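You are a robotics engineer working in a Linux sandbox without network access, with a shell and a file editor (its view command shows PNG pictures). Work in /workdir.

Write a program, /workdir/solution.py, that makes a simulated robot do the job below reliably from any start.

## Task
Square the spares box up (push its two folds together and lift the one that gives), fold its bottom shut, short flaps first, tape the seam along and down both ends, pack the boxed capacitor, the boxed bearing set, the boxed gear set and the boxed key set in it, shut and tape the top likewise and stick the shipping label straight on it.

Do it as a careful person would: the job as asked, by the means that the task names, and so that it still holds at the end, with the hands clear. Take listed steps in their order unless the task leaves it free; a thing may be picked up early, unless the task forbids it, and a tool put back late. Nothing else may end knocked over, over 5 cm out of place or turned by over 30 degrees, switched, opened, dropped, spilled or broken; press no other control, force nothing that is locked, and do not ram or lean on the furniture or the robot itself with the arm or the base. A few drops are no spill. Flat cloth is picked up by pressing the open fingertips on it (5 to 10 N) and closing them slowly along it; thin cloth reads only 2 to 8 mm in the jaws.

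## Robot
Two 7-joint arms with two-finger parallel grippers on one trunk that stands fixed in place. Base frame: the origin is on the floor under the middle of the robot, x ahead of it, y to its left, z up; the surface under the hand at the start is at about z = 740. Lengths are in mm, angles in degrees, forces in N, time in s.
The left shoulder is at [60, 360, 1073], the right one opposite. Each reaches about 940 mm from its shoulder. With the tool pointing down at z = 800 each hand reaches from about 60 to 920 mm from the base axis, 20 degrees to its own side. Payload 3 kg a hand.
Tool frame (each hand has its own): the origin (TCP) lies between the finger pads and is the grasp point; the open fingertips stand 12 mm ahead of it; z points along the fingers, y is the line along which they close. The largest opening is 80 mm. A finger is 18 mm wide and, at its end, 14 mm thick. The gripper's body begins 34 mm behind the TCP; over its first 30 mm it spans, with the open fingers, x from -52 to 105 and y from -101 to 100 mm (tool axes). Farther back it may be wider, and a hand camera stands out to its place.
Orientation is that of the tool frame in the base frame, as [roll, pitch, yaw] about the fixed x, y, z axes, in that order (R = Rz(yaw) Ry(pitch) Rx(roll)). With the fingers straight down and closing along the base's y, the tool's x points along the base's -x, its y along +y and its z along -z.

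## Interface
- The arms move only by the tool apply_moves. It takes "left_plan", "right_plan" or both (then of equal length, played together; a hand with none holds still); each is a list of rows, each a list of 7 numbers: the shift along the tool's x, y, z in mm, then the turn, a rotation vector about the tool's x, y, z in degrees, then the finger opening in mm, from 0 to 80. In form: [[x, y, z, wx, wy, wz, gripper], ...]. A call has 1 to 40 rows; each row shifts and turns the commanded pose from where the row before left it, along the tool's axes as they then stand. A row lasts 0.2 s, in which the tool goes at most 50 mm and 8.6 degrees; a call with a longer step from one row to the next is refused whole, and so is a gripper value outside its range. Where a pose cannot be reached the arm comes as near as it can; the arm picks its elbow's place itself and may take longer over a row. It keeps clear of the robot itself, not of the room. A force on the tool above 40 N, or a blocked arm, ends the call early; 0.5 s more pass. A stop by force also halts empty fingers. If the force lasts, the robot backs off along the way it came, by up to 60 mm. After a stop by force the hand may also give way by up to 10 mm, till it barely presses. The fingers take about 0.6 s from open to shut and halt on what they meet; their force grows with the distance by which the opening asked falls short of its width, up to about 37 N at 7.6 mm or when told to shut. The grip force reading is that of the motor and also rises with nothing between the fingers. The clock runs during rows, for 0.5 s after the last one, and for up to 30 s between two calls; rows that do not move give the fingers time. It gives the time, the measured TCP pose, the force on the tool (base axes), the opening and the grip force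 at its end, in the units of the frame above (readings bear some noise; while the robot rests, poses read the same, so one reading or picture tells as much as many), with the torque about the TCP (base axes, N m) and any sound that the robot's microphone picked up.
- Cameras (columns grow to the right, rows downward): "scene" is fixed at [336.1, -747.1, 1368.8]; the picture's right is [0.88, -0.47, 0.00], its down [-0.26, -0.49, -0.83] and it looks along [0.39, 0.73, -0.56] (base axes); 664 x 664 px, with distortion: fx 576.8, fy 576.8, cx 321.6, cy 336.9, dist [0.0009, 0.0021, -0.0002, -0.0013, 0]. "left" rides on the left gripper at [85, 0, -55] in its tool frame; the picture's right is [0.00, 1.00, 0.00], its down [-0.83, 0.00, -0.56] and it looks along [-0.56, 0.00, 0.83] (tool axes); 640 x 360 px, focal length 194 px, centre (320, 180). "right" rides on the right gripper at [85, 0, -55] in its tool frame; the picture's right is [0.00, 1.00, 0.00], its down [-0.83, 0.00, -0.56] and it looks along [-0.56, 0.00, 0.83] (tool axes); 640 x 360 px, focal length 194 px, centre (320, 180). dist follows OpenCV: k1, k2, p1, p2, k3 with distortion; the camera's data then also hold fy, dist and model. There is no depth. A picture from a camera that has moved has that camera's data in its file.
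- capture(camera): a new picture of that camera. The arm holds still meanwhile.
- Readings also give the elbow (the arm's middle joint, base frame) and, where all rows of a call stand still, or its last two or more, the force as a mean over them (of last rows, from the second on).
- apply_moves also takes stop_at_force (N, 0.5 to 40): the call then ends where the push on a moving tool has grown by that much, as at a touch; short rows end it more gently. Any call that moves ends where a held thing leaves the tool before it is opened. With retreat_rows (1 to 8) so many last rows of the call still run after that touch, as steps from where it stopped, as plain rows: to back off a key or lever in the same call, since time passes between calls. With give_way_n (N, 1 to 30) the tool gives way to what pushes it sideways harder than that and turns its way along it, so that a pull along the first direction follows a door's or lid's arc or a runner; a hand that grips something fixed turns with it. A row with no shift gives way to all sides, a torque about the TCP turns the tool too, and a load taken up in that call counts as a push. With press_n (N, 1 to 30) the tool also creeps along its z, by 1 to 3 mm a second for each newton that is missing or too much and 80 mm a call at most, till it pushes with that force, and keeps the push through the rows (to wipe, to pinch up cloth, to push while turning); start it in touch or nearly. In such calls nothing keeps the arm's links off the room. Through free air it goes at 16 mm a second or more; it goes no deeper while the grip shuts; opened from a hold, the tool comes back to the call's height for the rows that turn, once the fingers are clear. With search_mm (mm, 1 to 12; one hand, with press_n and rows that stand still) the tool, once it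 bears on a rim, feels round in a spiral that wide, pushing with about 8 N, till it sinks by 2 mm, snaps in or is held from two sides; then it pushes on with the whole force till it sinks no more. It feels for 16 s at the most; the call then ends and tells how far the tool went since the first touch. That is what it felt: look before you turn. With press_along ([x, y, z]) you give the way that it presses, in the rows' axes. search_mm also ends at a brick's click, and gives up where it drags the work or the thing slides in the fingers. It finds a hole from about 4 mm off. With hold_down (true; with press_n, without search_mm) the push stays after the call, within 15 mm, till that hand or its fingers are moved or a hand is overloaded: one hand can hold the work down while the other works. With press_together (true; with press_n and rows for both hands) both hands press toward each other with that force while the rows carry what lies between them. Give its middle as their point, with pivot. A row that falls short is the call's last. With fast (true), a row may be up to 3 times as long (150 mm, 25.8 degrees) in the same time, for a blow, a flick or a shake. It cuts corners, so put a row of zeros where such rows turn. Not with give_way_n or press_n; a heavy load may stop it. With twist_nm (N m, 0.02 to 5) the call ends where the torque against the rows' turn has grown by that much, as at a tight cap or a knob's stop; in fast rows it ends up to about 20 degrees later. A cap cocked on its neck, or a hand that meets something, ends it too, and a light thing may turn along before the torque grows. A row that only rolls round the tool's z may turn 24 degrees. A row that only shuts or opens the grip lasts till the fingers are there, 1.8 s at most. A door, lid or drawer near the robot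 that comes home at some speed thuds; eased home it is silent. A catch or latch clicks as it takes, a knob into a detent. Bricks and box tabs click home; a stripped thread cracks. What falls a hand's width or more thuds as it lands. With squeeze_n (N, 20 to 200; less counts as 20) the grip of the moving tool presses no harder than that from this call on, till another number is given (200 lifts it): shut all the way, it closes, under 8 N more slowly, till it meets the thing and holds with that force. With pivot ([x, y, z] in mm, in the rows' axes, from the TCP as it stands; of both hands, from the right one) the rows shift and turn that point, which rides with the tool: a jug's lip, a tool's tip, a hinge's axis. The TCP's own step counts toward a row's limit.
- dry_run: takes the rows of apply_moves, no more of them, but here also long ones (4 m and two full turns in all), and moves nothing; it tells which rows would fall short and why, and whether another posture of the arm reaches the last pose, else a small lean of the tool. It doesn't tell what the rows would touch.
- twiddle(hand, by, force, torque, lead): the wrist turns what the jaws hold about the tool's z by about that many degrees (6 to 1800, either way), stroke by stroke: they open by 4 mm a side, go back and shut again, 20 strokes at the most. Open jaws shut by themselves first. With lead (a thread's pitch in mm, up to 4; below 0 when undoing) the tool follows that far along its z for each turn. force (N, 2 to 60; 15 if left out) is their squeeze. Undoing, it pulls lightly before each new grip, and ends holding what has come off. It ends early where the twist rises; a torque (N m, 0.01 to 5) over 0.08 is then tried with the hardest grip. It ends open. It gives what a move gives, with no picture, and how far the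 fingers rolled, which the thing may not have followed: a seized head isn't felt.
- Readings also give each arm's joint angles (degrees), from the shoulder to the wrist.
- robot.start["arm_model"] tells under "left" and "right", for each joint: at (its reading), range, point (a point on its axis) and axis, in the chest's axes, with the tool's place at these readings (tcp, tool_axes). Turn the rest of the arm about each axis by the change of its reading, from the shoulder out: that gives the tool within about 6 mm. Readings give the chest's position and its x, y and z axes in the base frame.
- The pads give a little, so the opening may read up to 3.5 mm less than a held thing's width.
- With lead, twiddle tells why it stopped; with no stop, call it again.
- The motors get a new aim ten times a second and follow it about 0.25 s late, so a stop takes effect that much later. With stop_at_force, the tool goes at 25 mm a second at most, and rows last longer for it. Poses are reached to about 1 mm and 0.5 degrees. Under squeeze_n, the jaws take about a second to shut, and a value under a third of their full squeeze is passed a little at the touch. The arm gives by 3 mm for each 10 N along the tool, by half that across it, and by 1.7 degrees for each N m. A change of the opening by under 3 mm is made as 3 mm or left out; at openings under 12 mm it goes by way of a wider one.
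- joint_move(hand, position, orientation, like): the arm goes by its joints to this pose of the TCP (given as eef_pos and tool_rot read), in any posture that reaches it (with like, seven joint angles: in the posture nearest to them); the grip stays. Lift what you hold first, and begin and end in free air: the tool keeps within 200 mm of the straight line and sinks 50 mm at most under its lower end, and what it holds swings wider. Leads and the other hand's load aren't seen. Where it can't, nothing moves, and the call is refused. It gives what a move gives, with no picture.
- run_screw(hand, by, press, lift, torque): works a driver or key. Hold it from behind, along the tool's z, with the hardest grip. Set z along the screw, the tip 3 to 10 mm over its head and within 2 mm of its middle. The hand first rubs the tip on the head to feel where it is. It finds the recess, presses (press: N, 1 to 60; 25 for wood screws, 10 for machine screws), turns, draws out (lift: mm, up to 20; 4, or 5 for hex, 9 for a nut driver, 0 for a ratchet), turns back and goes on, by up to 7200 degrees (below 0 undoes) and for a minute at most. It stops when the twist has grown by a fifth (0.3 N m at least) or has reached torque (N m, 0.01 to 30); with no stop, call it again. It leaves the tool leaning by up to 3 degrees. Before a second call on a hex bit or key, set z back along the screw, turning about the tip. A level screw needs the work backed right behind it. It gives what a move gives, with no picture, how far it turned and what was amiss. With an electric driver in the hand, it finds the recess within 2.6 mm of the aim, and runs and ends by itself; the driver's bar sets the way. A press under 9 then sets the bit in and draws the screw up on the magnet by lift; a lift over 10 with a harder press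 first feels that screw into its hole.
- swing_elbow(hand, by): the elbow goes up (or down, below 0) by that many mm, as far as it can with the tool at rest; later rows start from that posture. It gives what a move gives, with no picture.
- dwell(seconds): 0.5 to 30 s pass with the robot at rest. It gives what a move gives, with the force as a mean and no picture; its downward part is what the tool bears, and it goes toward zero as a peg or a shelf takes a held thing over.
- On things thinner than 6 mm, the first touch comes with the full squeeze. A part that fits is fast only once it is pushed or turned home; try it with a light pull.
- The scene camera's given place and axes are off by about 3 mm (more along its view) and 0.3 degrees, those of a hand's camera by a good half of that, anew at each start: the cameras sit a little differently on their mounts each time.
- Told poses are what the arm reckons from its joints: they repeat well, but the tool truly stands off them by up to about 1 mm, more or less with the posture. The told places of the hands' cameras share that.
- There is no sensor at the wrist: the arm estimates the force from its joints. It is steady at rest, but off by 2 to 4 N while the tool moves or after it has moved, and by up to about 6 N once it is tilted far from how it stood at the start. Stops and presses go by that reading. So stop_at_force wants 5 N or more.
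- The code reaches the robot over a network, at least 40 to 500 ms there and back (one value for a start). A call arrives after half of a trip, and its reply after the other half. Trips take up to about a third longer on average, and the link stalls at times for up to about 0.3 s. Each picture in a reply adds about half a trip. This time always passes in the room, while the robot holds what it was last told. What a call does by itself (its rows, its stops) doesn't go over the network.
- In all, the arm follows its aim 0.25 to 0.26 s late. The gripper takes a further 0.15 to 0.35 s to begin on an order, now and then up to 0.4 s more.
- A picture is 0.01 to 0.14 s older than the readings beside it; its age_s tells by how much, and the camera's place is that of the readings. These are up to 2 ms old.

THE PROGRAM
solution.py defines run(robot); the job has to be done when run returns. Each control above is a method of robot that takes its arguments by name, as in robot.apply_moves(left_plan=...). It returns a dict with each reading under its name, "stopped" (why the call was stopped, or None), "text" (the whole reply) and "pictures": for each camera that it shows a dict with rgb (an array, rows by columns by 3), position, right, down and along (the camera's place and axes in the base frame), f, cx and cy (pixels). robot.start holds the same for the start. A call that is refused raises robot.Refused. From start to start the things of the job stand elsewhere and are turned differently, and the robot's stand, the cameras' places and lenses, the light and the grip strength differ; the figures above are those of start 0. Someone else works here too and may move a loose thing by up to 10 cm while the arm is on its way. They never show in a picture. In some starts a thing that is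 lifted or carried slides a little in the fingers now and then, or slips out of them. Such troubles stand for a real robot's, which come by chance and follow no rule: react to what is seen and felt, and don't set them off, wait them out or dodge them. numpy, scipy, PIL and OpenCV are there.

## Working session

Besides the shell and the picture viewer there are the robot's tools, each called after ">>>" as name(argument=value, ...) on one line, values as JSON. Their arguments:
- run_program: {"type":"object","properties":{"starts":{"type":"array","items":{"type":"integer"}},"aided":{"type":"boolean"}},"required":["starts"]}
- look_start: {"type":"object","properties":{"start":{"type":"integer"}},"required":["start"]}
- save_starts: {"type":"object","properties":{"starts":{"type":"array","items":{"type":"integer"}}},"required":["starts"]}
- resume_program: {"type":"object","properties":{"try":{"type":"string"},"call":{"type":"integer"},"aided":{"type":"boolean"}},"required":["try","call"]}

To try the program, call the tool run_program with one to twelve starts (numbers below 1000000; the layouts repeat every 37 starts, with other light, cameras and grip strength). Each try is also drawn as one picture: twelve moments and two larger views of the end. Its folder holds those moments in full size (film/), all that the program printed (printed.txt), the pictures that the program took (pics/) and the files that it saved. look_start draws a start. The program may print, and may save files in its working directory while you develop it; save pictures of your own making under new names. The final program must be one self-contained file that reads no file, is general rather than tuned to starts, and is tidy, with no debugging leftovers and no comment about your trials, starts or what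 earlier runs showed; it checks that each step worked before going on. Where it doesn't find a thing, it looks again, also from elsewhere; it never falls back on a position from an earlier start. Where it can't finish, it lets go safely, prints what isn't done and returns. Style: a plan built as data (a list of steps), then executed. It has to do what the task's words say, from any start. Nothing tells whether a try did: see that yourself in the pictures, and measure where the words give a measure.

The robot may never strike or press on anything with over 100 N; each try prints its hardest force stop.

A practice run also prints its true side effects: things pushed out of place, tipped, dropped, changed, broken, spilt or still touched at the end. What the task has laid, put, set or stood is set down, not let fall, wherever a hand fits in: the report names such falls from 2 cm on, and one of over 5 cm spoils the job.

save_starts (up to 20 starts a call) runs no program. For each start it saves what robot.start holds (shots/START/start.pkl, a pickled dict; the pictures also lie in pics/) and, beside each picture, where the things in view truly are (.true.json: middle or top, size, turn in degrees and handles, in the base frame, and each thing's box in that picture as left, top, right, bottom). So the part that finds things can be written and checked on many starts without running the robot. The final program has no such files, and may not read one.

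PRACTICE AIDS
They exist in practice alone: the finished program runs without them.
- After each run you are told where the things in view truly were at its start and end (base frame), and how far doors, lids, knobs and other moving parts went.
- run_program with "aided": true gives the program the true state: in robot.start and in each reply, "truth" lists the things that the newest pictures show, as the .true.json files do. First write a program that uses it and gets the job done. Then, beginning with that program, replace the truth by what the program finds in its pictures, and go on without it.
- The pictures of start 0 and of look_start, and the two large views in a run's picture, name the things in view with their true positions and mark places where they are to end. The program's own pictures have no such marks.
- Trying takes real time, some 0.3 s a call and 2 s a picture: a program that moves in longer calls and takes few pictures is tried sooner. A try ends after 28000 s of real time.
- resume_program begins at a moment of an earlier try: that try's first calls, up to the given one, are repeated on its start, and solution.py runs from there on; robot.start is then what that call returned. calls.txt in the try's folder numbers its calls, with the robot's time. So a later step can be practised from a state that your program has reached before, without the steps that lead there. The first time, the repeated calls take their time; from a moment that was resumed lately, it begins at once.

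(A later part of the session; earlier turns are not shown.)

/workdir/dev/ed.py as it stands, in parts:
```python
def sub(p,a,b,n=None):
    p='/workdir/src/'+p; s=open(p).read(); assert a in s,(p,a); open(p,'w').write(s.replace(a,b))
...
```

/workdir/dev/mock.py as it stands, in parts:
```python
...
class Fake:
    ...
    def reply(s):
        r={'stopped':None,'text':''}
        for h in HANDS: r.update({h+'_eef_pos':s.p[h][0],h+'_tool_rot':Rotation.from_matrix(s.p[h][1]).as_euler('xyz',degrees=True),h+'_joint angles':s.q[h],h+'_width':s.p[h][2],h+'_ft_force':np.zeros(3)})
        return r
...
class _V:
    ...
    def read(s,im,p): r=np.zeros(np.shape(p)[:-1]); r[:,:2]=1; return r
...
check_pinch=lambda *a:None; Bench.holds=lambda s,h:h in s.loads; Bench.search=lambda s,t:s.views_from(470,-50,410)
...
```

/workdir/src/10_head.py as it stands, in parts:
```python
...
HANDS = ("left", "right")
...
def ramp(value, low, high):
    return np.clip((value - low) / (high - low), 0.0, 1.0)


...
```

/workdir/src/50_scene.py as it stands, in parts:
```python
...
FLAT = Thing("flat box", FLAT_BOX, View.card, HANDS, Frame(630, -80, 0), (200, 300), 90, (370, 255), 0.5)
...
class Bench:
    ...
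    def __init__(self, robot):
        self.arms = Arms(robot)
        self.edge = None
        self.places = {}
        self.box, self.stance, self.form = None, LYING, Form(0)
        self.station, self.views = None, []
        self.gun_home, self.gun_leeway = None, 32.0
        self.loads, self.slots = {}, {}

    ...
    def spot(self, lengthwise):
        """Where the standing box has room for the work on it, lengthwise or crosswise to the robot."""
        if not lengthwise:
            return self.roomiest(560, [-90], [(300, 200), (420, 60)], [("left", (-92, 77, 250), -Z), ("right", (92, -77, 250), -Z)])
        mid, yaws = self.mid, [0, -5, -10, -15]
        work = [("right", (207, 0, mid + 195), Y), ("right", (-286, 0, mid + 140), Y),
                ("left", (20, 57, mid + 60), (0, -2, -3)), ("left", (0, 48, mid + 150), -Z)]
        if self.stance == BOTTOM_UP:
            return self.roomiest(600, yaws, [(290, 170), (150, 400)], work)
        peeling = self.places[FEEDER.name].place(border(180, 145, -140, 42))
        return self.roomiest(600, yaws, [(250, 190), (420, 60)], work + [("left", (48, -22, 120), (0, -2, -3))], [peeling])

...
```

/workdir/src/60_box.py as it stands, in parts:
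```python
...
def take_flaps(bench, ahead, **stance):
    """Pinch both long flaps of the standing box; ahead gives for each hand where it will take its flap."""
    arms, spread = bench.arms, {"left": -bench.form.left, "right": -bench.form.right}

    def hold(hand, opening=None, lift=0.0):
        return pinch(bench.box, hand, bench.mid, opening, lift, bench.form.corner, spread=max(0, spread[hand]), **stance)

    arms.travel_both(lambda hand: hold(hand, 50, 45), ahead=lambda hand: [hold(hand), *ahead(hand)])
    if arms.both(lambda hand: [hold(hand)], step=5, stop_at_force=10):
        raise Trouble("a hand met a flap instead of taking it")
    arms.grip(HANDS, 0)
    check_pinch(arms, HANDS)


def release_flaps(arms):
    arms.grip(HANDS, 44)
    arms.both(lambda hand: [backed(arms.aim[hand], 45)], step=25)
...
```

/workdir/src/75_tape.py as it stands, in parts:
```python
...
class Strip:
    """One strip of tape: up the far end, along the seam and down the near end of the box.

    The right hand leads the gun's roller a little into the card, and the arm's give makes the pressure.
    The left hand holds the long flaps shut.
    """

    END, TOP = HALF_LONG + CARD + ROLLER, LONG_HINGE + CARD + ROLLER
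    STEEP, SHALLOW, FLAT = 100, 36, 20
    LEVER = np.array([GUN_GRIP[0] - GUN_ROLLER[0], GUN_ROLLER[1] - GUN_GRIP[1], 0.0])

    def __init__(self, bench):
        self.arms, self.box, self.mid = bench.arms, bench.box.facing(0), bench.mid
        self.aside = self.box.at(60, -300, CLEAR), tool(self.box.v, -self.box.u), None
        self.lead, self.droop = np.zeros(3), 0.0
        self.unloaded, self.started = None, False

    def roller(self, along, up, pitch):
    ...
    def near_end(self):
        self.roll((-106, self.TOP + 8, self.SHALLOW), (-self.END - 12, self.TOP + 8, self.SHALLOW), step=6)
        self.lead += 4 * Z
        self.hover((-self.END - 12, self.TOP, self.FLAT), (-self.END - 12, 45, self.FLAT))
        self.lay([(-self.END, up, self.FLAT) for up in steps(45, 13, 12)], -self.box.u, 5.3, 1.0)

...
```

```bash
cd /workdir && cat src/70_flaps.py src/80_pack.py src/85_label.py src/90_plan.py; cat dev/mock.py; cat dev/harness.py
```

```text
# ---------------------------------------------------------------------------- folding

def arc(start, end, radius, clearance):
    """Places (inward, up) from a hinge for a fingertip that folds its flap through some angles."""
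    return [(radius * sin(angle) - clearance * cos(angle), radius * cos(angle) + clearance * sin(angle))
            for angle in steps(start, end, 10)]


def fold_short_flaps(bench):
    """Fold both short flaps at once, well past level, so that they spring back less."""
    arms, box = bench.arms, bench.box.facing(-90)

    def tip(hand, inward, up):
        outward = -SIDE[hand] * box.u
        point = box.at(up=bench.mid + SHORT_HINGE + up) + outward * (HALF_LONG - inward)
        return tips_at(point, leaning(outward, 48), -box.v, 0)

    arms.travel_both(lambda hand: tip(hand, -60, 110))
    arms.both(lambda hand: [tip(hand, -36, 45)], step=25)
    arms.both(lambda hand: [tip(hand, *place) for place in arc(-15, 116, 42, 10)], step=10, rest=2)
    arms.wait(15)
    arms.both(lambda hand: [tip(hand, 20, 40), tip(hand, -10, 110)], step=25)


def are_short_flaps_in(bench):
    return bench.see_box(short=(0, 65)).short > 22


def long_flap_tip(bench, hand, inward, up, lean=55, opening=50):
    """The waypoint of a hand at a place (inward, up) from the hinge of the long flap on its side."""
    outward = SIDE[hand] * bench.box.v
    point = bench.box.at(up=bench.mid + LONG_HINGE + up) + outward * (HALF_WIDE - inward)
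    return tips_at(point, leaning(outward, lean), outward, opening)


def fold_right_flap(bench):
    """Hold both short flaps down with the open left hand and fold the first long flap over them."""
    arms, left, right = bench.arms, *(partial(long_flap_tip, bench, hand) for hand in HANDS)
    arms.travel({"left": left(27, 110, 0, 80), "right": right(-70, 130)})
    arms.move({"left": [left(27, 40, 0, 80)], "right": [right(-50, 58)]}, step=25)
    arms.go("left", left(27, -10, 0, 80), step=8)
    arms.go("left", left(27, -27, 0, 80), step=4)
    arms.go("right", *[right(*place) for place in arc(-25, 85, 58, 9)], step=6, rest=2)
    arms.go("left", left(27, 110, 0, 80), step=25)
    arms.go("right", right(10, 50), right(-30, 130), step=25)


def is_right_flap_in(bench):
    return bench.see_box(short=(85,), right=(5, 45)).right > 30


def fold_left_flap(bench):
    """Back the box with the left hand, hold it by pressing the first long flap shut, and fold the second one."""
    arms, left, right = bench.arms, *(partial(long_flap_tip, bench, hand) for hand in HANDS)
    arms.travel({"left": left(-70, 130), "right": right(35, 110, 0)})
    arms.move({"left": [left(-50, 58), left(-25, 15)], "right": [right(35, 80, 0), right(35, 60, 0)]}, step=25)
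    arms.go("left", left(-12, 8), step=6)
    arms.go("right", right(35, 12, 0), step=8)
    arms.go("right", right(35, -3, 0), step=3, rest=2)
    arms.go("left", left(-25, 30), *[left(*place) for place in arc(-10, 85, 58, 9)], left(50, 8), step=6, rest=10)
    arms.move({"left": [left(10, 50), left(-30, 130)], "right": [right(20, 60, 0), right(-30, 130, 0)]}, step=25)


def is_left_flap_in(bench):
    return bench.see_box(short=(85,), right=(50,), left=(5, 28, 50)).left > 37


# ---------------------------------------------------------------------------- packing

def open_wide(bench, stray=None):
    """Slide the box near the parts, clear of a stray one, and bend its long flaps outward, out of the hand's way."""
    slide_box(bench, bench.packing_spot(stray), spreads=(62, 38))


def is_wide_open(bench):
    form = bench.see_box(right=(-35, 0), left=(-35, 0))
    return max(form.right, form.left) < -14


def part_grip(bench, carton, place, deep=False):
    """The waypoint that holds a carton by its upper edges near one end, or deep, and its clearance from the box."""
    (length, _, height), inward = carton.size, unit((SHOULDER["left"] - place.at()) * (1, 1, 0))
    up, ahead = (max(7, height - 25), 0) if deep else (height - 10, length / 2 - 10)
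    options = []
    for camera, lean in product((place.u, -place.u), (0, 7, 14, 21)):
        axes = turn(np.cross(Z, inward), lean) @ tool(leaning(-camera, 5), camera)
        grip = tips_at(place.at(up=carton.foot + up) + camera * ahead, axes[:, 2], axes[:, 0])
        options.append((grip, lean / 3 + angle_between(bench.arms.aim["left"][1], axes) / 30))
    return bench.easiest("left", options)


def approach_part(bench, carton, place):
    """The waypoint from which to look at a carton. If the box is in the way, it is first slid aside."""
    if part_grip(bench, carton, place)[1] < -8 and bench.packing_spot(place).distance(bench.box) > 20:
        open_wide(bench, place)
        is_wide_open(bench)
        bench.arms.park("right")
    return shifted(part_grip(bench, carton, place)[0], 120 * Z, 80)


def fetch_part(bench, part):
    """A part that has been in the hand before may lie askew: take it deep and set it down flat where it first lay."""
    arms = bench.arms
    carton, place = bench.see_part(part, partial(approach_part, bench))
    grip, way = part_grip(bench, carton, place, True)[0], bench.slots[part.name] - place.at(up=carton.foot)
    arms.go("left", shifted(grip, 45 * Z, min(80, carton.size[1] + 34)), step=25)
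    arms.go("left", grip, step=3, stop_at_force=7)
    arms.grip(["left"], 0, squeeze_n=20)
    if arms.width("left") < 20:
        raise Trouble(f"the hand missed the {part.name}")
    grip, home = arms.aim["left"], shifted(arms.aim["left"], way)
    bench.loads["left"] = Load(arms.width("left") + 1, home)
    free = all(bench.clearance("left", shifted(grip, share * way + 55 * Z), arms.joints("left")) > -8
               for share in steps(0.2, 1, 0.2))
    lift = (55 if free else 220) * Z
    arms.go("left", shifted(grip, lift), shifted(home, lift), shifted(home, 15 * Z), step=12)
    arms.go("left", shifted(home, -15 * Z), step=3, stop_at_force=7)
    bench.release("left", 20)
    arms.go("left", shifted(arms.aim["left"], 70 * Z), step=20)


def take_part(bench, part):
    arms = bench.arms
    if part.name in bench.slots:
        fetch_part(bench, part)
    carton, place = bench.see_part(part, partial(approach_part, bench))
    grip, width = part_grip(bench, carton, place)[0], carton.size[1]
    arms.go("left", shifted(grip, 35 * Z, min(80, width + 24)), step=25)
    bench.slots.setdefault(part.name, place.at(up=carton.foot))
    bench.take("left", part.name, [grip], Load(width, grip), 20)
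    arms.go("left", shifted(grip, 60 * Z), step=15)


def lower_part(bench, part):
    """Go down the middle of the box, tip the hand toward the part's quarter and set the part down there."""
    arms, box = bench.arms, bench.box.facing(PACKING_YAW)
    camera = -part.across * box.v

    def slot(up, tipped=0.0, across=8.0):
        axes = turn(box.v, -part.along * 14 * tipped) @ tool(leaning(-camera, 5), camera)
        return box.at(part.along * 17 * tipped, part.across * across, up), axes, None

    way_in = [slot(225), slot(120), slot(105, 0.5), slot(90, 1), slot(75, 1, 13)]
    arms.travel({"left": way_in[0]})
    if not bench.holds("left"):
        raise Trouble(f"the {part.name} has left the hand")
    if arms.go("left", *way_in[1:], step=5, spin=2, stop_at_force=9):
        raise Trouble("the hand met the box on its way in")
    for _ in range(2):
        if arms.aim["left"][0][2] > TABLE + 62:
            arms.go("left", slot(62, 1, 16), slot(51, 1, 16), step=2, stop_at_force=5)
    bench.release("left", 9)
    arms.go("left", *way_in[:0:-1], step=6)
    arms.go("left", way_in[0], step=20)


def pack(bench, part):
    bench.arms.park("right")
    take_part(bench, part)
    bench.watch_box("right")
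    lower_part(bench, part)


def is_packed(bench, part):
    """The part's colour shows on the box's floor, seen through its opening."""
    bench.see_box()
    levels = np.array([[30], [bench.mid + LID]])
    rays = [view.points(view.pixels(blob), levels)
            for view in bench.views for blob in blobs(view, view.tinted(part.colour), 30, 100)]
    return any(bench.box.holds(ray, 2 * HALF_LONG, 2 * HALF_WIDE + 10) for ray in rays)


# ---------------------------------------------------------------------------- labelling

def label_grip(frame, along, across, up, pitch, opening=None):
    """The waypoint of the right hand, pointing along a frame and down, with its jaws one above the other."""
    return frame.at(along, across, up), tool(frame.u * cos(pitch) - Z * sin(pitch), -frame.v), opening


def laying(bench):
    """Stages of the right hand's way: to above the lid, down to it, off the label and away."""
    box, lid = bench.box.facing(0), bench.mid + LID + 2
    stages = ([(-20, 170, 70), (-7, 150, 42), (-7, 105, 42)],
              [(-7, 88, 42), (-9, 78, 42), (-22, 65, 42), (-32, 50, 45), (-38, 35, 48)],
              [(-47, 42, 48), (-64, 56, 48)],
              [(-110, 110, 48), (-130, 150, 48)])
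    return [[label_grip(box, along, LABEL_ACROSS, lid + up, pitch) for along, up, pitch in stage] for stage in stages]


def take_label(bench):
    """Pinch the end of the label that juts from the feeder, and peel it off upward."""
    arms = bench.arms
    arms.park("left")
    arms.headroom = 255
    bench.loads.clear()

    def pinch_at(label, back, up, opening=None):
        return label_grip(label, 9 - LABEL_LONG / 2 - back, 0, LABEL_HEIGHT + up, 46, opening)

    def path(label):
        return [label_grip(label, -90, 0, LABEL_HEIGHT + 130, 50, 80), pinch_at(label, 40, 130), pinch_at(label, 0, 0),
                pinch_at(label, 30, 180), *sum(laying(bench), [])]

    label = bench.see(FEEDER, "right", path)
    grip = partial(pinch_at, label)
    arms.go("right", grip(40, 130, 36), grip(28, 55), step=25)
    if arms.go("right", grip(24, 27), grip(0, 2), step=5, stop_at_force=8):
        raise Trouble("the hand met something at the feeder")
    for closing in ((0, 4, 22), (-2, 10, 13), (-5, 17, 6), (-6, 21, 0), (-6, 23, 0)):
        with suppress(Loss):
            arms.go("right", grip(*closing), step=3, rest=1)
    bench.loads["right"] = Load(1)
    arms.go("right", grip(-6, 75), step=5)
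    arms.go("right", grip(30, 180), step=12)


def is_label_taken(bench):
    view = bench.arms.look("right")
    _, quality = fit([(view, view.label())], LABEL, bench.places[FEEDER.name], (110, 110), 30, 8)
    return bench.holds("right") and quality < 0.7


def lay_label(bench):
    """Let the label's free end down on the lid, hold it there and draw the fingers off the other end."""
    arms, box, lid = bench.arms, bench.box.facing(0), bench.mid + LID + 2
    above, down, off, away = laying(bench)

    def left(along, up, across=LABEL_ACROSS + 10):
        return tips_at(box.at(along, across, lid + up), leaning(unit(box.u + 3.3 * box.v), 31), box.v, 0)

    arms.go("right", above[0], step=30)
    arms.travel({"left": left(45, 110, 110)})
    arms.go("right", *above, step=25)
    arms.go("right", *down, step=3)
    arms.go("left", left(48, 60, 60), left(43, 20), step=20)
    arms.go("left", left(43, -5), step=3, rest=1)
    bench.release("right", 11)
    arms.go("right", *off, step=2)
    arms.go("right", *away, step=20)
    arms.park("right")
    for along in (0, -43):
        arms.go("left", shifted(arms.aim["left"], 20 * Z), left(along, 15), step=15)
        arms.go("left", left(along, -5), step=4, rest=1)
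    arms.go("left", shifted(arms.aim["left"], 40 * Z), step=10)


def stick_label(bench):
    if bench.holds("right"):
        bench.watch_box("left")
        lay_label(bench)


def is_labelled(bench):
    """The label lies wholly on the lid, and straight."""
    if bench.holds("right"):
        return False
    bench.see_box()
    box, shape = bench.box.facing(0), [rectangle(LABEL_LONG, LABEL_WIDE, bench.mid + LID)]
    evidence = [(view, view.label()) for view in bench.views]
    label, quality = fit(evidence, shape, box, (70, 70), 45)
    label = refine(evidence, lambda: shape, label)[0]
    return quality > 0.5 and abs(label.yaw - box.yaw) < 8 and box.holds(label.place(shape[0]), 232, 162)


# ---------------------------------------------------------------------------- the job

@dataclass(frozen=True)
class Step:
    """Something to do, and the look that tells whether it has been done."""
    name: str
    action: object
    check: object
    arguments: tuple = ()
    tries: int = 3


def shutting(end):
    return [
        Step(f"fold the short {end} flaps", fold_short_flaps, are_short_flaps_in),
        Step("turn the box lengthwise", turn_box, is_turned, (True,)),
        Step(f"fold the first long {end} flap", fold_right_flap, is_right_flap_in),
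        Step(f"fold the second long {end} flap", fold_left_flap, is_left_flap_in),
        Step(f"tape the {end}", tape_seam, is_taped),
        Step("put the tape gun back", return_gun, is_gun_back),
    ]


PLAN = [
    Step("find the things", survey, is_surveyed),
    Step("push the box open", open_box, is_open),
    Step("stand it bottom up", stand_box, is_standing),
    Step("square it", square_box, is_square),
    *shutting("bottom"),
    Step("turn it over", turn_over, is_upright),
    Step("open it wide", open_wide, is_wide_open),
    *[Step(f"pack the {part.name}", pack, is_packed, (part,), 5) for part in PARTS],
    Step("turn the box crosswise", turn_box, is_turned, (False,)),
    *shutting("top"),
    Step("peel the label off", take_label, is_label_taken),
    Step("stick the label on", stick_label, is_labelled),
]


def get_clear(bench):
    """Draw the hands back after trouble. What they carry is put back; the label stays in the hand."""
    arms = bench.arms
    bench.loads = {hand: load for hand, load in bench.loads.items() if bench.holds(hand)}
    empty = [hand for hand in HANDS if hand not in bench.loads and arms.is_low(hand)]
    for hand in empty:
        arms.grip([hand], max(44, arms.width(hand)), squeeze_n=200)
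    for hand in HANDS:
        with suppress(Refusal):
            if hand in empty:
                arms.go(hand, backed(arms.aim[hand], 30), step=15)
            arms.rise([hand])
    for hand, load in list(bench.loads.items()):
        if load.home:
            bench.carry_back(hand)


def outcome(bench, step, deed):
    """What a deed of a step returns. After trouble the hands are cleared, and it is None."""
    try:
        return bool(deed(bench, *step.arguments))
    except (Trouble, ValueError) as trouble:
        print(f"{step.name}: {trouble}")
    for _ in range(3):
        with suppress(Trouble):
            return get_clear(bench)


def attempt(bench, step):
    """Do a step until its check is passed. A check that meets with trouble is made again."""
    for _ in range(step.tries):
        outcome(bench, step, step.action)
        verdicts = (outcome(bench, step, step.check) for _ in range(3))
        if next((verdict for verdict in verdicts if verdict is not None), False):
            return True
    return False


def run(robot):
    bench = Bench(robot)
    for index, step in enumerate(PLAN):
        if not attempt(bench, step):
            print("Not done:", "; ".join(left.name for left in PLAN[index:]))
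            return
    print("The box is packed, taped and labelled.")
"""Kinematic dry run of the whole plan on saved layouts: mock.py [starts]"""
import sys; sys.path.insert(0,'/workdir/dev'); from layout import *
exec(''.join(open(f).read() for f in sorted(glob.glob('/workdir/src/*.py'))))
exec('def bench_of'+open('/workdir/dev/layout.py').read().split('def bench_of')[1])
class _R: pass
from collections import defaultdict
def chain(m,q):
    T=Rotation.from_rotvec(m.axes*(q-m.zero)[:,None],degrees=True).as_matrix(); R,s,P=np.eye(3),np.zeros(3),[]
    for p,o in zip(m.points,T): P.append(R@p+s); s,R=s+R@(p-o@p),R@o
    return P
def ik(m,pos,ax,q):
    for c in range(12):
        tcp,A,J,_=m.forward(q); e=np.r_[(pos-tcp)/300,Rotation.from_matrix(ax@A.T).as_rotvec()]
        I=J.T@np.linalg.inv(J@J.T+1e-4*np.eye(6)); r=-0.1*((2*q-m.low-m.high)/(m.high-m.low))**7*(c<1)
        d=I@e+r-I@J@r; z=np.abs(d).max(); q=np.clip(q+np.degrees(d)*min(1,0.3/(z+1e-9)),m.low,m.high)
        if z<2e-3 and c>=1: break
    tcp,A,J,_=m.forward(q); return q,np.linalg.norm(pos-tcp)+5*angle_between(ax,A)
HS=np.array([(0,y,-z,20) for y in(-82,-45,0,45,82) for z in(54,88)]+[(90,0,-62,17),(55,0,-62,12),(-40,0,-60,15),(0,0,-130,44),(0,0,-170,46),(0,0,-215,48),(0,0,-255,48)],float)
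GS=np.array([(-(a-GUN_GRIP[0]),b-GUN_GRIP[1],0,r) for a,b,r in[(-140,-18,14),(-110,-18,14),(-80,-18,14),(36,9,54),(100,-35,25),(142,-52,13)]],float)
def boxdist(S,fr,size,z0,z1):
    L=fr.local(S[:,:3]); d=np.abs(L-(0,0,(z0+z1)/2))-(size[0]/2,size[1]/2,(z1-z0)/2)
    return (np.linalg.norm(np.maximum(d,0),axis=1)+np.minimum(d.max(1),0)-S[:,3]).min()
def gundist(S,g):
    L=g.local(S[:,:3]); d=np.column_stack([np.linalg.norm(L[:,:2]-(36,9),axis=1)-54,L[:,2]-58])
    return min((np.linalg.norm(np.maximum(d,0),axis=1)+np.minimum(d.max(1),0)-S[:,3]).min(),boxdist(S,g.moved(-85,-18),(135,22),0,44),boxdist(S,g.moved(100,-35),(110,60),0,58))
class Fake:
    class Refused(Exception): pass
    def __init__(s,S):
        s.start=S; s.m={h:ArmModel(S,h) for h in HANDS}; s.q={h:np.array(S[h+'_joint angles'],float) for h in HANDS}
        s.p={h:[np.array(S[h+'_eef_pos'],float),Rotation.from_euler('xyz',S[h+'_tool_rot'],degrees=True).as_matrix(),80] for h in HANDS}; s.rec={}; s.sph={}; s.rows=0; s.swings=[]
    def reply(s):
        r={'stopped':None,'text':''}
        for h in HANDS: r.update({h+'_eef_pos':s.p[h][0],h+'_tool_rot':Rotation.from_matrix(s.p[h][1]).as_euler('xyz',degrees=True),h+'_joint angles':s.q[h],h+'_width':s.p[h][2],h+'_ft_force':np.zeros(3)})
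        return r
    def who(s):
        f=sys._getframe(2); W=[]
        while f:
            n=f.f_code.co_name
            if n in('one','<module>'): break
            if n not in('move','go','both','<lambda>','<dictcomp>','<listcomp>','apply_moves','joint_move','cross','roll','travel_both','hover','_lay','follow'): W.append(n)
            f=f.f_back
        return '<'.join(W[:2])
    def note(s,k,v,w):
        k=(s.step,k)
        if k not in s.rec or v<s.rec[k][0]: s.rec[k]=(v,w)
    def spheres(s,h):
        p,A,w=s.p[h]; P=chain(s.m[h],s.q[h]); loc=np.vstack([HS,[(0,k*(w/2+7),z,8) for k in(-1,1) for z in(4,-15)]])
        hand=np.column_stack([p+loc[:,:3]@A.T,loc[:,3]]); arm=np.array([[*(P[3]+(P[4]-P[3])*t),55] for t in(0,.2,.4,.6,.8,1)])
        gun=np.column_stack([p+GS[:,:3]@A.T,GS[:,3]]) if h=='right' and s.b.loads.get(h,Load(0)).width==22 else np.zeros((0,4))
        return hand,arm,gun,P
    def check(s,hs,w):
        b=s.b; D=lambda a,c:(np.linalg.norm(a[:,None,:3]-c[None,:,:3],axis=2)-a[:,None,3]-c[None,:,3]).min()
        for h in HANDS:
            if h in hs or h not in s.sph: s.sph[h]=s.spheres(h)
        s.note('arms',D(np.vstack(s.sph['left'][:3]),np.vstack(s.sph['right'][:3])),w)
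        for h in hs:
            hand,arm,gun,P=s.sph[h]; S=np.vstack([hand,arm,gun]); q=s.q[h]; m=s.m[h]; W=h[0]+':'+w
            mg=np.minimum(q-m.low,m.high-q); s.note('joint',mg.min(),W+f' q{mg.argmin()+1}')
            s.note('table',(np.vstack([hand[:-4],arm])@(0,0,1,-1)).min()-740,W); s.note('elbow',P[3][2]-1073,W); s.note('stretch',720-np.linalg.norm(P[4]-P[0]),W); s.note('body',min(np.linalg.norm(S[:,:2],axis=1)-S[:,3]),W)
            if len(gun): s.note('handle',D(gun,arm),W)
            if not any(n in w for n in('take_label',)): s.note('feeder',boxdist(S,b.places['label'].moved(15),(145,120),0,75),W)
            if not any(n in w for n in('take_part','take<')): s.note('board',boxdist(S,b.places['picking board'],(200,220),0,46 if s.i<16 else 12),W)
            if not len(gun) and not any(n in w for n in('take_gun','put_gun_back','put_back')): s.note('gun',gundist(S,b.places['tape gun']),W+(' hand' if gundist(hand,b.places['tape gun'])<gundist(arm,b.places['tape gun']) else ' arm'))
            o=b.edge-335; hgt=S[:,2]-740; ok=hgt-S[:,3]<265
            if ok.any(): s.note('leaflet',((902+o+0.36*hgt-S[:,0])*0.94-S[:,3])[ok].min(),W)
            s.note('shelf',boxdist(S,Frame(1045+o,-795+30+(b.places['label'].y+345+b.places['tape gun'].y+488)/2,0),(400,800),350,510),W)
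    def apply_moves(s,left_plan=None,right_plan=None,**k):
        pl={h:p for h,p in zip(HANDS,(left_plan,right_plan)) if p}; w=s.who(); n=len(next(iter(pl.values()))); acc=0; s.rows+=n
        for i in range(n):
            for h,p in pl.items():
                r=np.array(p[i]); P=s.p[h]; P[0]=P[0]+P[1]@r[:3]; P[1]=P[1]@Rotation.from_rotvec(r[3:6],degrees=True).as_matrix(); P[2]=r[6]; acc+=np.linalg.norm(r[:3])+5*np.linalg.norm(r[3:6])
            if acc>25 or (i==n-1 and acc):
                acc=0
                for h in pl: s.q[h],e=ik(s.m[h],*s.p[h][:2],s.q[h]); s.note('miss',-e,h[0]+':'+w)
                s.check(pl,w)
        return s.reply()
    def joint_move(s,hand,position,orientation,like):
        if s.b.loads.get(hand,Load(0)).width==1: raise s.Refused('label')
        s.swings.append(s.step); s.p[hand][:2]=np.array(position),Rotation.from_euler('xyz',orientation,degrees=True).as_matrix(); s.q[hand],e=ik(s.m[hand],*s.p[hand][:2],np.array(like)); w=s.who(); s.note('miss',-e,hand[0]+':'+w); s.check([hand],w); return s.reply()
    def swing_elbow(s,hand,by):
        m=s.m[hand]
        for _ in range(80):
            q=s.q[hand]; N=np.linalg.svd(m.forward(q)[2])[2][-1]; c=[ik(m,*s.p[hand][:2],q+k*3*N)[0] for k in(-1,1)]; z=[m.forward(x)[3][3][2] for x in c]
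            if max(z)<m.forward(q)[3][3][2]+.3: break
            s.q[hand]=c[int(np.argmax(z))]
        return s.reply()
    def dwell(s,seconds): return s.reply()
class _V:
    eye=np.zeros(3); warmth=0
    def __getattr__(s,n): return lambda *a,**k:None
    def read(s,im,p): r=np.zeros(np.shape(p)[:-1]); r[:,:2]=1; return r
Arms.look=lambda s,h:_V()
fit=lambda ev,shape,guess,*a,**k:(guess,1.0); refine=lambda ev,sh,fr,*a,**k:(fr,(),1.0); slot_side=lambda *a:1; blobs=lambda *a:[]
match=lambda ev,st,form,guess,*a:(guess,st,form,0.9+1e-4*(form.corner+form.short+form.left+form.right)+0.03*(st!=B.stance))
check_pinch=lambda *a:None; Bench.holds=lambda s,h:h in s.loads; Bench.search=lambda s,t:s.views_from(470,-50,410)
FLAT,TRAY,GUN,FEEDER=[replace(t,looks=lambda v:None) for t in(FLAT,TRAY,GUN,FEEDER)]
def _lay(s,places,normal,push,give): s.lead=s.lead-normal*(s.lead@normal+7); s.roll(*places,step=6)
Strip.lay=lambda s,*a:(_lay(s,*a),setattr(s,'started',True)); handle_pixels=lambda a:80
_ow=open_wide
def open_wide(b,stray=None):
    b.arms.robot.note('slide',-1,'slide'); _ow(b,stray); b.form=replace(b.form,left=-35,right=-35)
_pg=part_grip
def part_grip(b,*a):
    r=_pg(b,*a); b.arms.robot.note('clear',r[1],'grip'); return r
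def one(s,last=99):
    global B
    T=truth(s); R=Fake(start(s)); b=B=R.b=bench_of(s); b.arms=Arms(R)
    t=T.get('spares box'); 
    if not t: return None
    b.places['flat box']=Frame(*t['centre'][:2],t['yaw']).moved(76.75)
    Bench.find_part=lambda s,v,part,least:(Carton(part.size,12),Frame(*T['boxed '+part.name]['centre'][:2],T['boxed '+part.name]['yaw']))
    spots={}
    for i,st in enumerate(PLAN[:last]):
        R.step=R.i=i
        st.action(b,*st.arguments); st.check(b,*st.arguments); spots[i]=b.box
        if i==11: b.form=replace(b.form,left=-35,right=-35)
        if i==16: b.form=Form()
    return R,spots
LIM=dict(slide=0,clear=15,table=5,elbow=-40,miss=-3,joint=5,stretch=8,body=90,arms=5,handle=25,feeder=12,board=1,gun=8,leaflet=20,shelf=20)
if __name__=='__main__':
    from multiprocessing import Pool
    def job(s):
        import time; t=time.time(); r=one(s)
        if len(sys.argv)>1: print(s,r[0].swings,r[0].rows,round(time.time()-t))
        return s,r and (r[0].rec,{i:astuple(p) for i,p in r[1].items() if p},r[0].rows)
    ss=[int(a) for a in sys.argv[1:]] or range(37)
    with Pool(2) as p: res=dict(p.map(job,ss,1))
    pickle.dump(res,open('/tmp/mock.pkl','wb')); G=defaultdict(list)
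    for s,r in res.items():
        for (i,k),(v,w) in (r[0].items() if r else []):
            if v<LIM[k]: G[(k,12 if 12<=i<=15 else i,w)].append((round(v),s))
    for k in sorted(G):
        L=sorted(set(G[k])); print(*k,f'n{len(L)}',' '.join(f'{v}@{s}' for v,s in L[:6]))


# ======== DEV HARNESS
import pickle as _pk, glob as _glob, sys as _sys, json as _json
np.set_printoptions(precision=1,suppress=True,linewidth=200)
_T={}
class _Proxy:
    def __init__(s,robot,n,start):
        s._r=robot; s.n=n; s.start=start; s.Refused=robot.Refused; s.t=0; s.log=open('log.txt','w'); s.raw=open('raw.pkl','wb')
    def __getattr__(s,name):
        f=getattr(s._r,name)
        def call(**kw):
            try: r=f(**kw)
            except s.Refused as e:
                s.log.write(f'REFUSED {name} {e}\n'); s.log.flush(); print('   refused',name,str(e)[:120]); raise
            s.n+=1; s.t=r.get('time',s.t)
            if name=='capture' and s.t!=getattr(s,'__dict__').get('tt'): _T.clear(); s.tt=s.t
            for t in r.get('truth',[]): _T[t['name'].replace('spares box ','')]=t
            who=[]; fr=_sys._getframe(1)
            while fr and len(who)<4:
                if fr.f_code.co_name not in('move','go','both','<lambda>','<dictcomp>','<listcomp>'): who.append(f'{fr.f_code.co_name}:{fr.f_lineno}')
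                fr=fr.f_back
            L=f"{s.n} t{s.t} {name} {'<'.join(who[:3])}"
            if name=='capture':
                L+=' '+kw['camera']
                if 'truth' in r: _pk.dump(dict(_T),open(f'truth_{s.n}.pkl','wb'))
            elif 'left_eef_pos' in r:
                L+=''.join(f" | {h[0]} {np.array(r[h+'_eef_pos'])} F{np.array(r[h+'_ft_force'])} w{r[h+'_width']}" for h in HANDS)
            if 'left_eef_pos' in r: _pk.dump((s.n,kw,{k:v for k,v in r.items() if k!='pictures'}),s.raw); s.raw.flush()
            ex=[l for l in r['text'].split('\n') if l and not l.startswith(('time','left_','right_','chest','left joints','right joints','hardest','stops so far'))] if name!='capture' else []
            if r.get('stopped'): L+=f" STOP {r['stopped']}"
            s.log.write(L+''.join('\n      >> '+l[:300] for l in ex)+'\n'); s.log.flush()
            return r
        return call
def _truth(bench):
    t=_T.get('spares box')
    if not t or bench.box is None: return ''
    g=lambda n:round(_T.get(n,{}).get('now',-99)); a=t['yaw']; cor=_T.get('left wall',{}).get('now',90)
    c=Frame(*t['centre'][:2],a); s=-1 if bench.stance==UPRIGHT else 1
    c=c.moved(76.75*cos(cor),0 if bench.stance==LYING else s*76.75*sin(cor)); e='top' if bench.stance==UPRIGHT else 'bottom'
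    return f"e{np.array([bench.box.x-c.x,bench.box.y-c.y,wrap(bench.box.yaw-a,180)])} {np.round(astuple(bench.form)).astype(int)}/{cor} {[g(f'{w} {e} flap') for w in('left','right','front','back')]}".replace('  ',' ').replace(', ',' ')
_fit,_refine=fit,refine
def fit(*a,**k):
    r=_fit(*a,**k); _ROBOT.log.write(f'      fit {np.array(astuple(r[0]))} q{r[1]:.2f}\n'); return r
def refine(*a,**k):
    r=_refine(*a,**k); _ROBOT.log.write(f'      fit refined {np.array(astuple(r[0]))} {r[1]} q{r[2]:.2f}\n'); return r
def run(robot):
    global _ROBOT
    first=0
    if DEV_RESUME:
        d=(_glob.glob(f'/workdir/runs/{DEV_RESUME[0]}')+_glob.glob(f'/workdir/runs/{DEV_RESUME[0]}_*'))[0]; st=_pk.load(open(f'{d}/state_{DEV_RESUME[1]}.pkl','rb')); first=DEV_RESUME[1]
        _ROBOT=_Proxy(robot,st['n'],st['start']); bench=Bench(_ROBOT); bench.arms.aim=st['aim']; bench.arms.reply=st['reply']
        def back(v): return Load(*v[1:]) if isinstance(v,tuple) and v[:1]==('Load',) else globals()[v[0]](*v[1:]) if isinstance(v,tuple) and v[:1] in(('Frame',),('Form',),('Stance',)) else Frame(*v[1:]) if isinstance(v,tuple) and v[:1]==('F',) else {k:back(x) for k,x in v.items()} if isinstance(v,dict) else v
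        bench.__dict__.update(back(st['bench']))
        if 'form' not in st['bench']: bench.stance,bench.form=BOTTOM_UP,Form(90,65)
    else:
        _ROBOT=_Proxy(robot,0,robot.start); bench=Bench(_ROBOT)
    def flat(v): return (type(v).__name__,*astuple(v)) if isinstance(v,(Frame,Form,Stance,Load)) else {k:flat(x) for k,x in v.items()} if isinstance(v,dict) else v
    def save(i): _pk.dump(dict(n=_ROBOT.n,start=dict(_ROBOT.start),aim=bench.arms.aim,reply=dict(bench.arms.reply),bench=flat({k:v for k,v in bench.__dict__.items() if k not in("arms","views")})),open(f'state_{i}.pkl','wb'))
    for i,step in enumerate(PLAN):
        if i<first: continue
        save(i)
        if i>=DEV_STOP: break
        _ROBOT.log.write(f'== {i} {step.name}\n'); n0=_ROBOT.n
        ok=attempt(bench,replace(step,tries=min(step.tries,DEV_TRIES)))
        L=f'{i}@{n0} {step.name[:14]} t{_ROBOT.t:.0f} '+_truth(bench); open('steps.txt','a').write(L+'\n')
        if not ok: print('FAILED',L); return
    save(len(PLAN)); print('end',L)
```

```bash
cd /workdir && cp -r src /tmp/src_066b && cat dev/ed.py && PYTHONPATH=dev python3 - <<'E'
from ed import *
sub('50_scene.py','''        self.gun_home, self.gun_leeway = None, 32.0
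''','''        self.gun_home, self.gun_leeway, self.weakness = None, 32.0, 0.0
''')
sub('50_scene.py','''("right", (-286, 0, mid + 140), Y),''','''("right", (-262 - 24 * weak, 0, mid + 190 - 50 * weak), Y),''')
sub('50_scene.py','''        mid, yaws = self.mid, [0, -5, -10, -15]''','''        mid, weak, yaws = self.mid, self.weakness, [0, -5, -10, -15]''')
sub('60_box.py','''    check_pinch(arms, HANDS)


def release_flaps''','''    check_pinch(arms, HANDS)
    bench.weakness = 1 - ramp(arms.reply["right_gripper_force"], 20, 26)


def release_flaps''')
sub('75_tape.py','''    STEEP, SHALLOW, FLAT = 100, 36, 20
''','''    STEEP, SHALLOW = 100, 36
''')
sub('75_tape.py','''    The left hand holds the long flaps shut.
''','''    The left hand holds the long flaps shut. A weak grip holds the gun flatter at the near end, where the push
    would else twist it out of the jaws.
''')
sub('75_tape.py','''        self.lead, self.droop = np.zeros(3), 0.0
''','''        self.lead, self.droop, self.flat = np.zeros(3), 0.0, self.SHALLOW - 16 * bench.weakness
''')
s=open('src/75_tape.py').read().replace('self.FLAT','self.flat'); open('src/75_tape.py','w').write(s)
E
grep -n "flat" src/75_tape.py; sed -i "s/h+'_ft_force':np.zeros(3)})/h+'_ft_force':np.zeros(3),h+'_gripper_force':float(__import__('os').environ.get('GF',30))})/" dev/mock.py; grep -c gripper_force dev/mock.py; (time OMP_NUM_THREADS=1 python3 dev/mock.py) 2>&1 | tail -70
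```

```text
def sub(p,a,b,n=None):
    p='/workdir/src/'+p; s=open(p).read(); assert a in s,(p,a); open(p,'w').write(s.replace(a,b))
def cut(p,a,b,new):
    p='/workdir/src/'+p; s=open(p).read(); i=s.index(a); j=s.index(b,i) if b else len(s); open(p,'w').write(s[:i]+new+s[j:])
121:    The left hand holds the long flaps shut. A weak grip holds the gun flatter at the near end, where the push
132:        self.lead, self.droop, self.flat = np.zeros(3), 0.0, self.SHALLOW - 16 * bench.weakness
209:        self.hover((-self.END - 12, self.TOP, self.flat), (-self.END - 12, 45, self.flat))
210:        self.lay([(-self.END, up, self.flat) for up in steps(45, 13, 12)], -self.box.u, 5.3, 1.0)
214:        self.roll((-self.END - 12, 13, self.flat), step=5)
1
board 1 l:open_box n1 0@21
body 2 l:swing<travel n1 60@23
body 2 l:travel<stand_box n1 83@3
body 24 r:lay_label<stick_label n1 54@25
clear 12 grip n3 -6@14 1@14 12@33
feeder 10 r:turn_over n1 3@13
gun 1 r:open_box hand n3 0@13 3@18 5@34
gun 10 r:turn_over hand n1 8@18
joint 8 r:near_end<tape_seam q4 n1 4@18
joint 23 r:take_label q6 n1 0@25
joint 24 r:lay_label<stick_label q6 n1 0@25
miss 23 r:take_label n1 -9@25
miss 24 r:lay_label<stick_label n1 -226@25
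shelf 8 r:bring_gun<tape_seam n4 -4@13 11@9 11@21 17@34
shelf 21 r:bring_gun<tape_seam n1 -2@13
stretch 12 l:take<take_part n3 5@14 7@14 7@35
stretch 24 l:lay_label<stick_label n1 5@31

real	3m44.738s
user	7m8.126s
sys	0m0.214s
```

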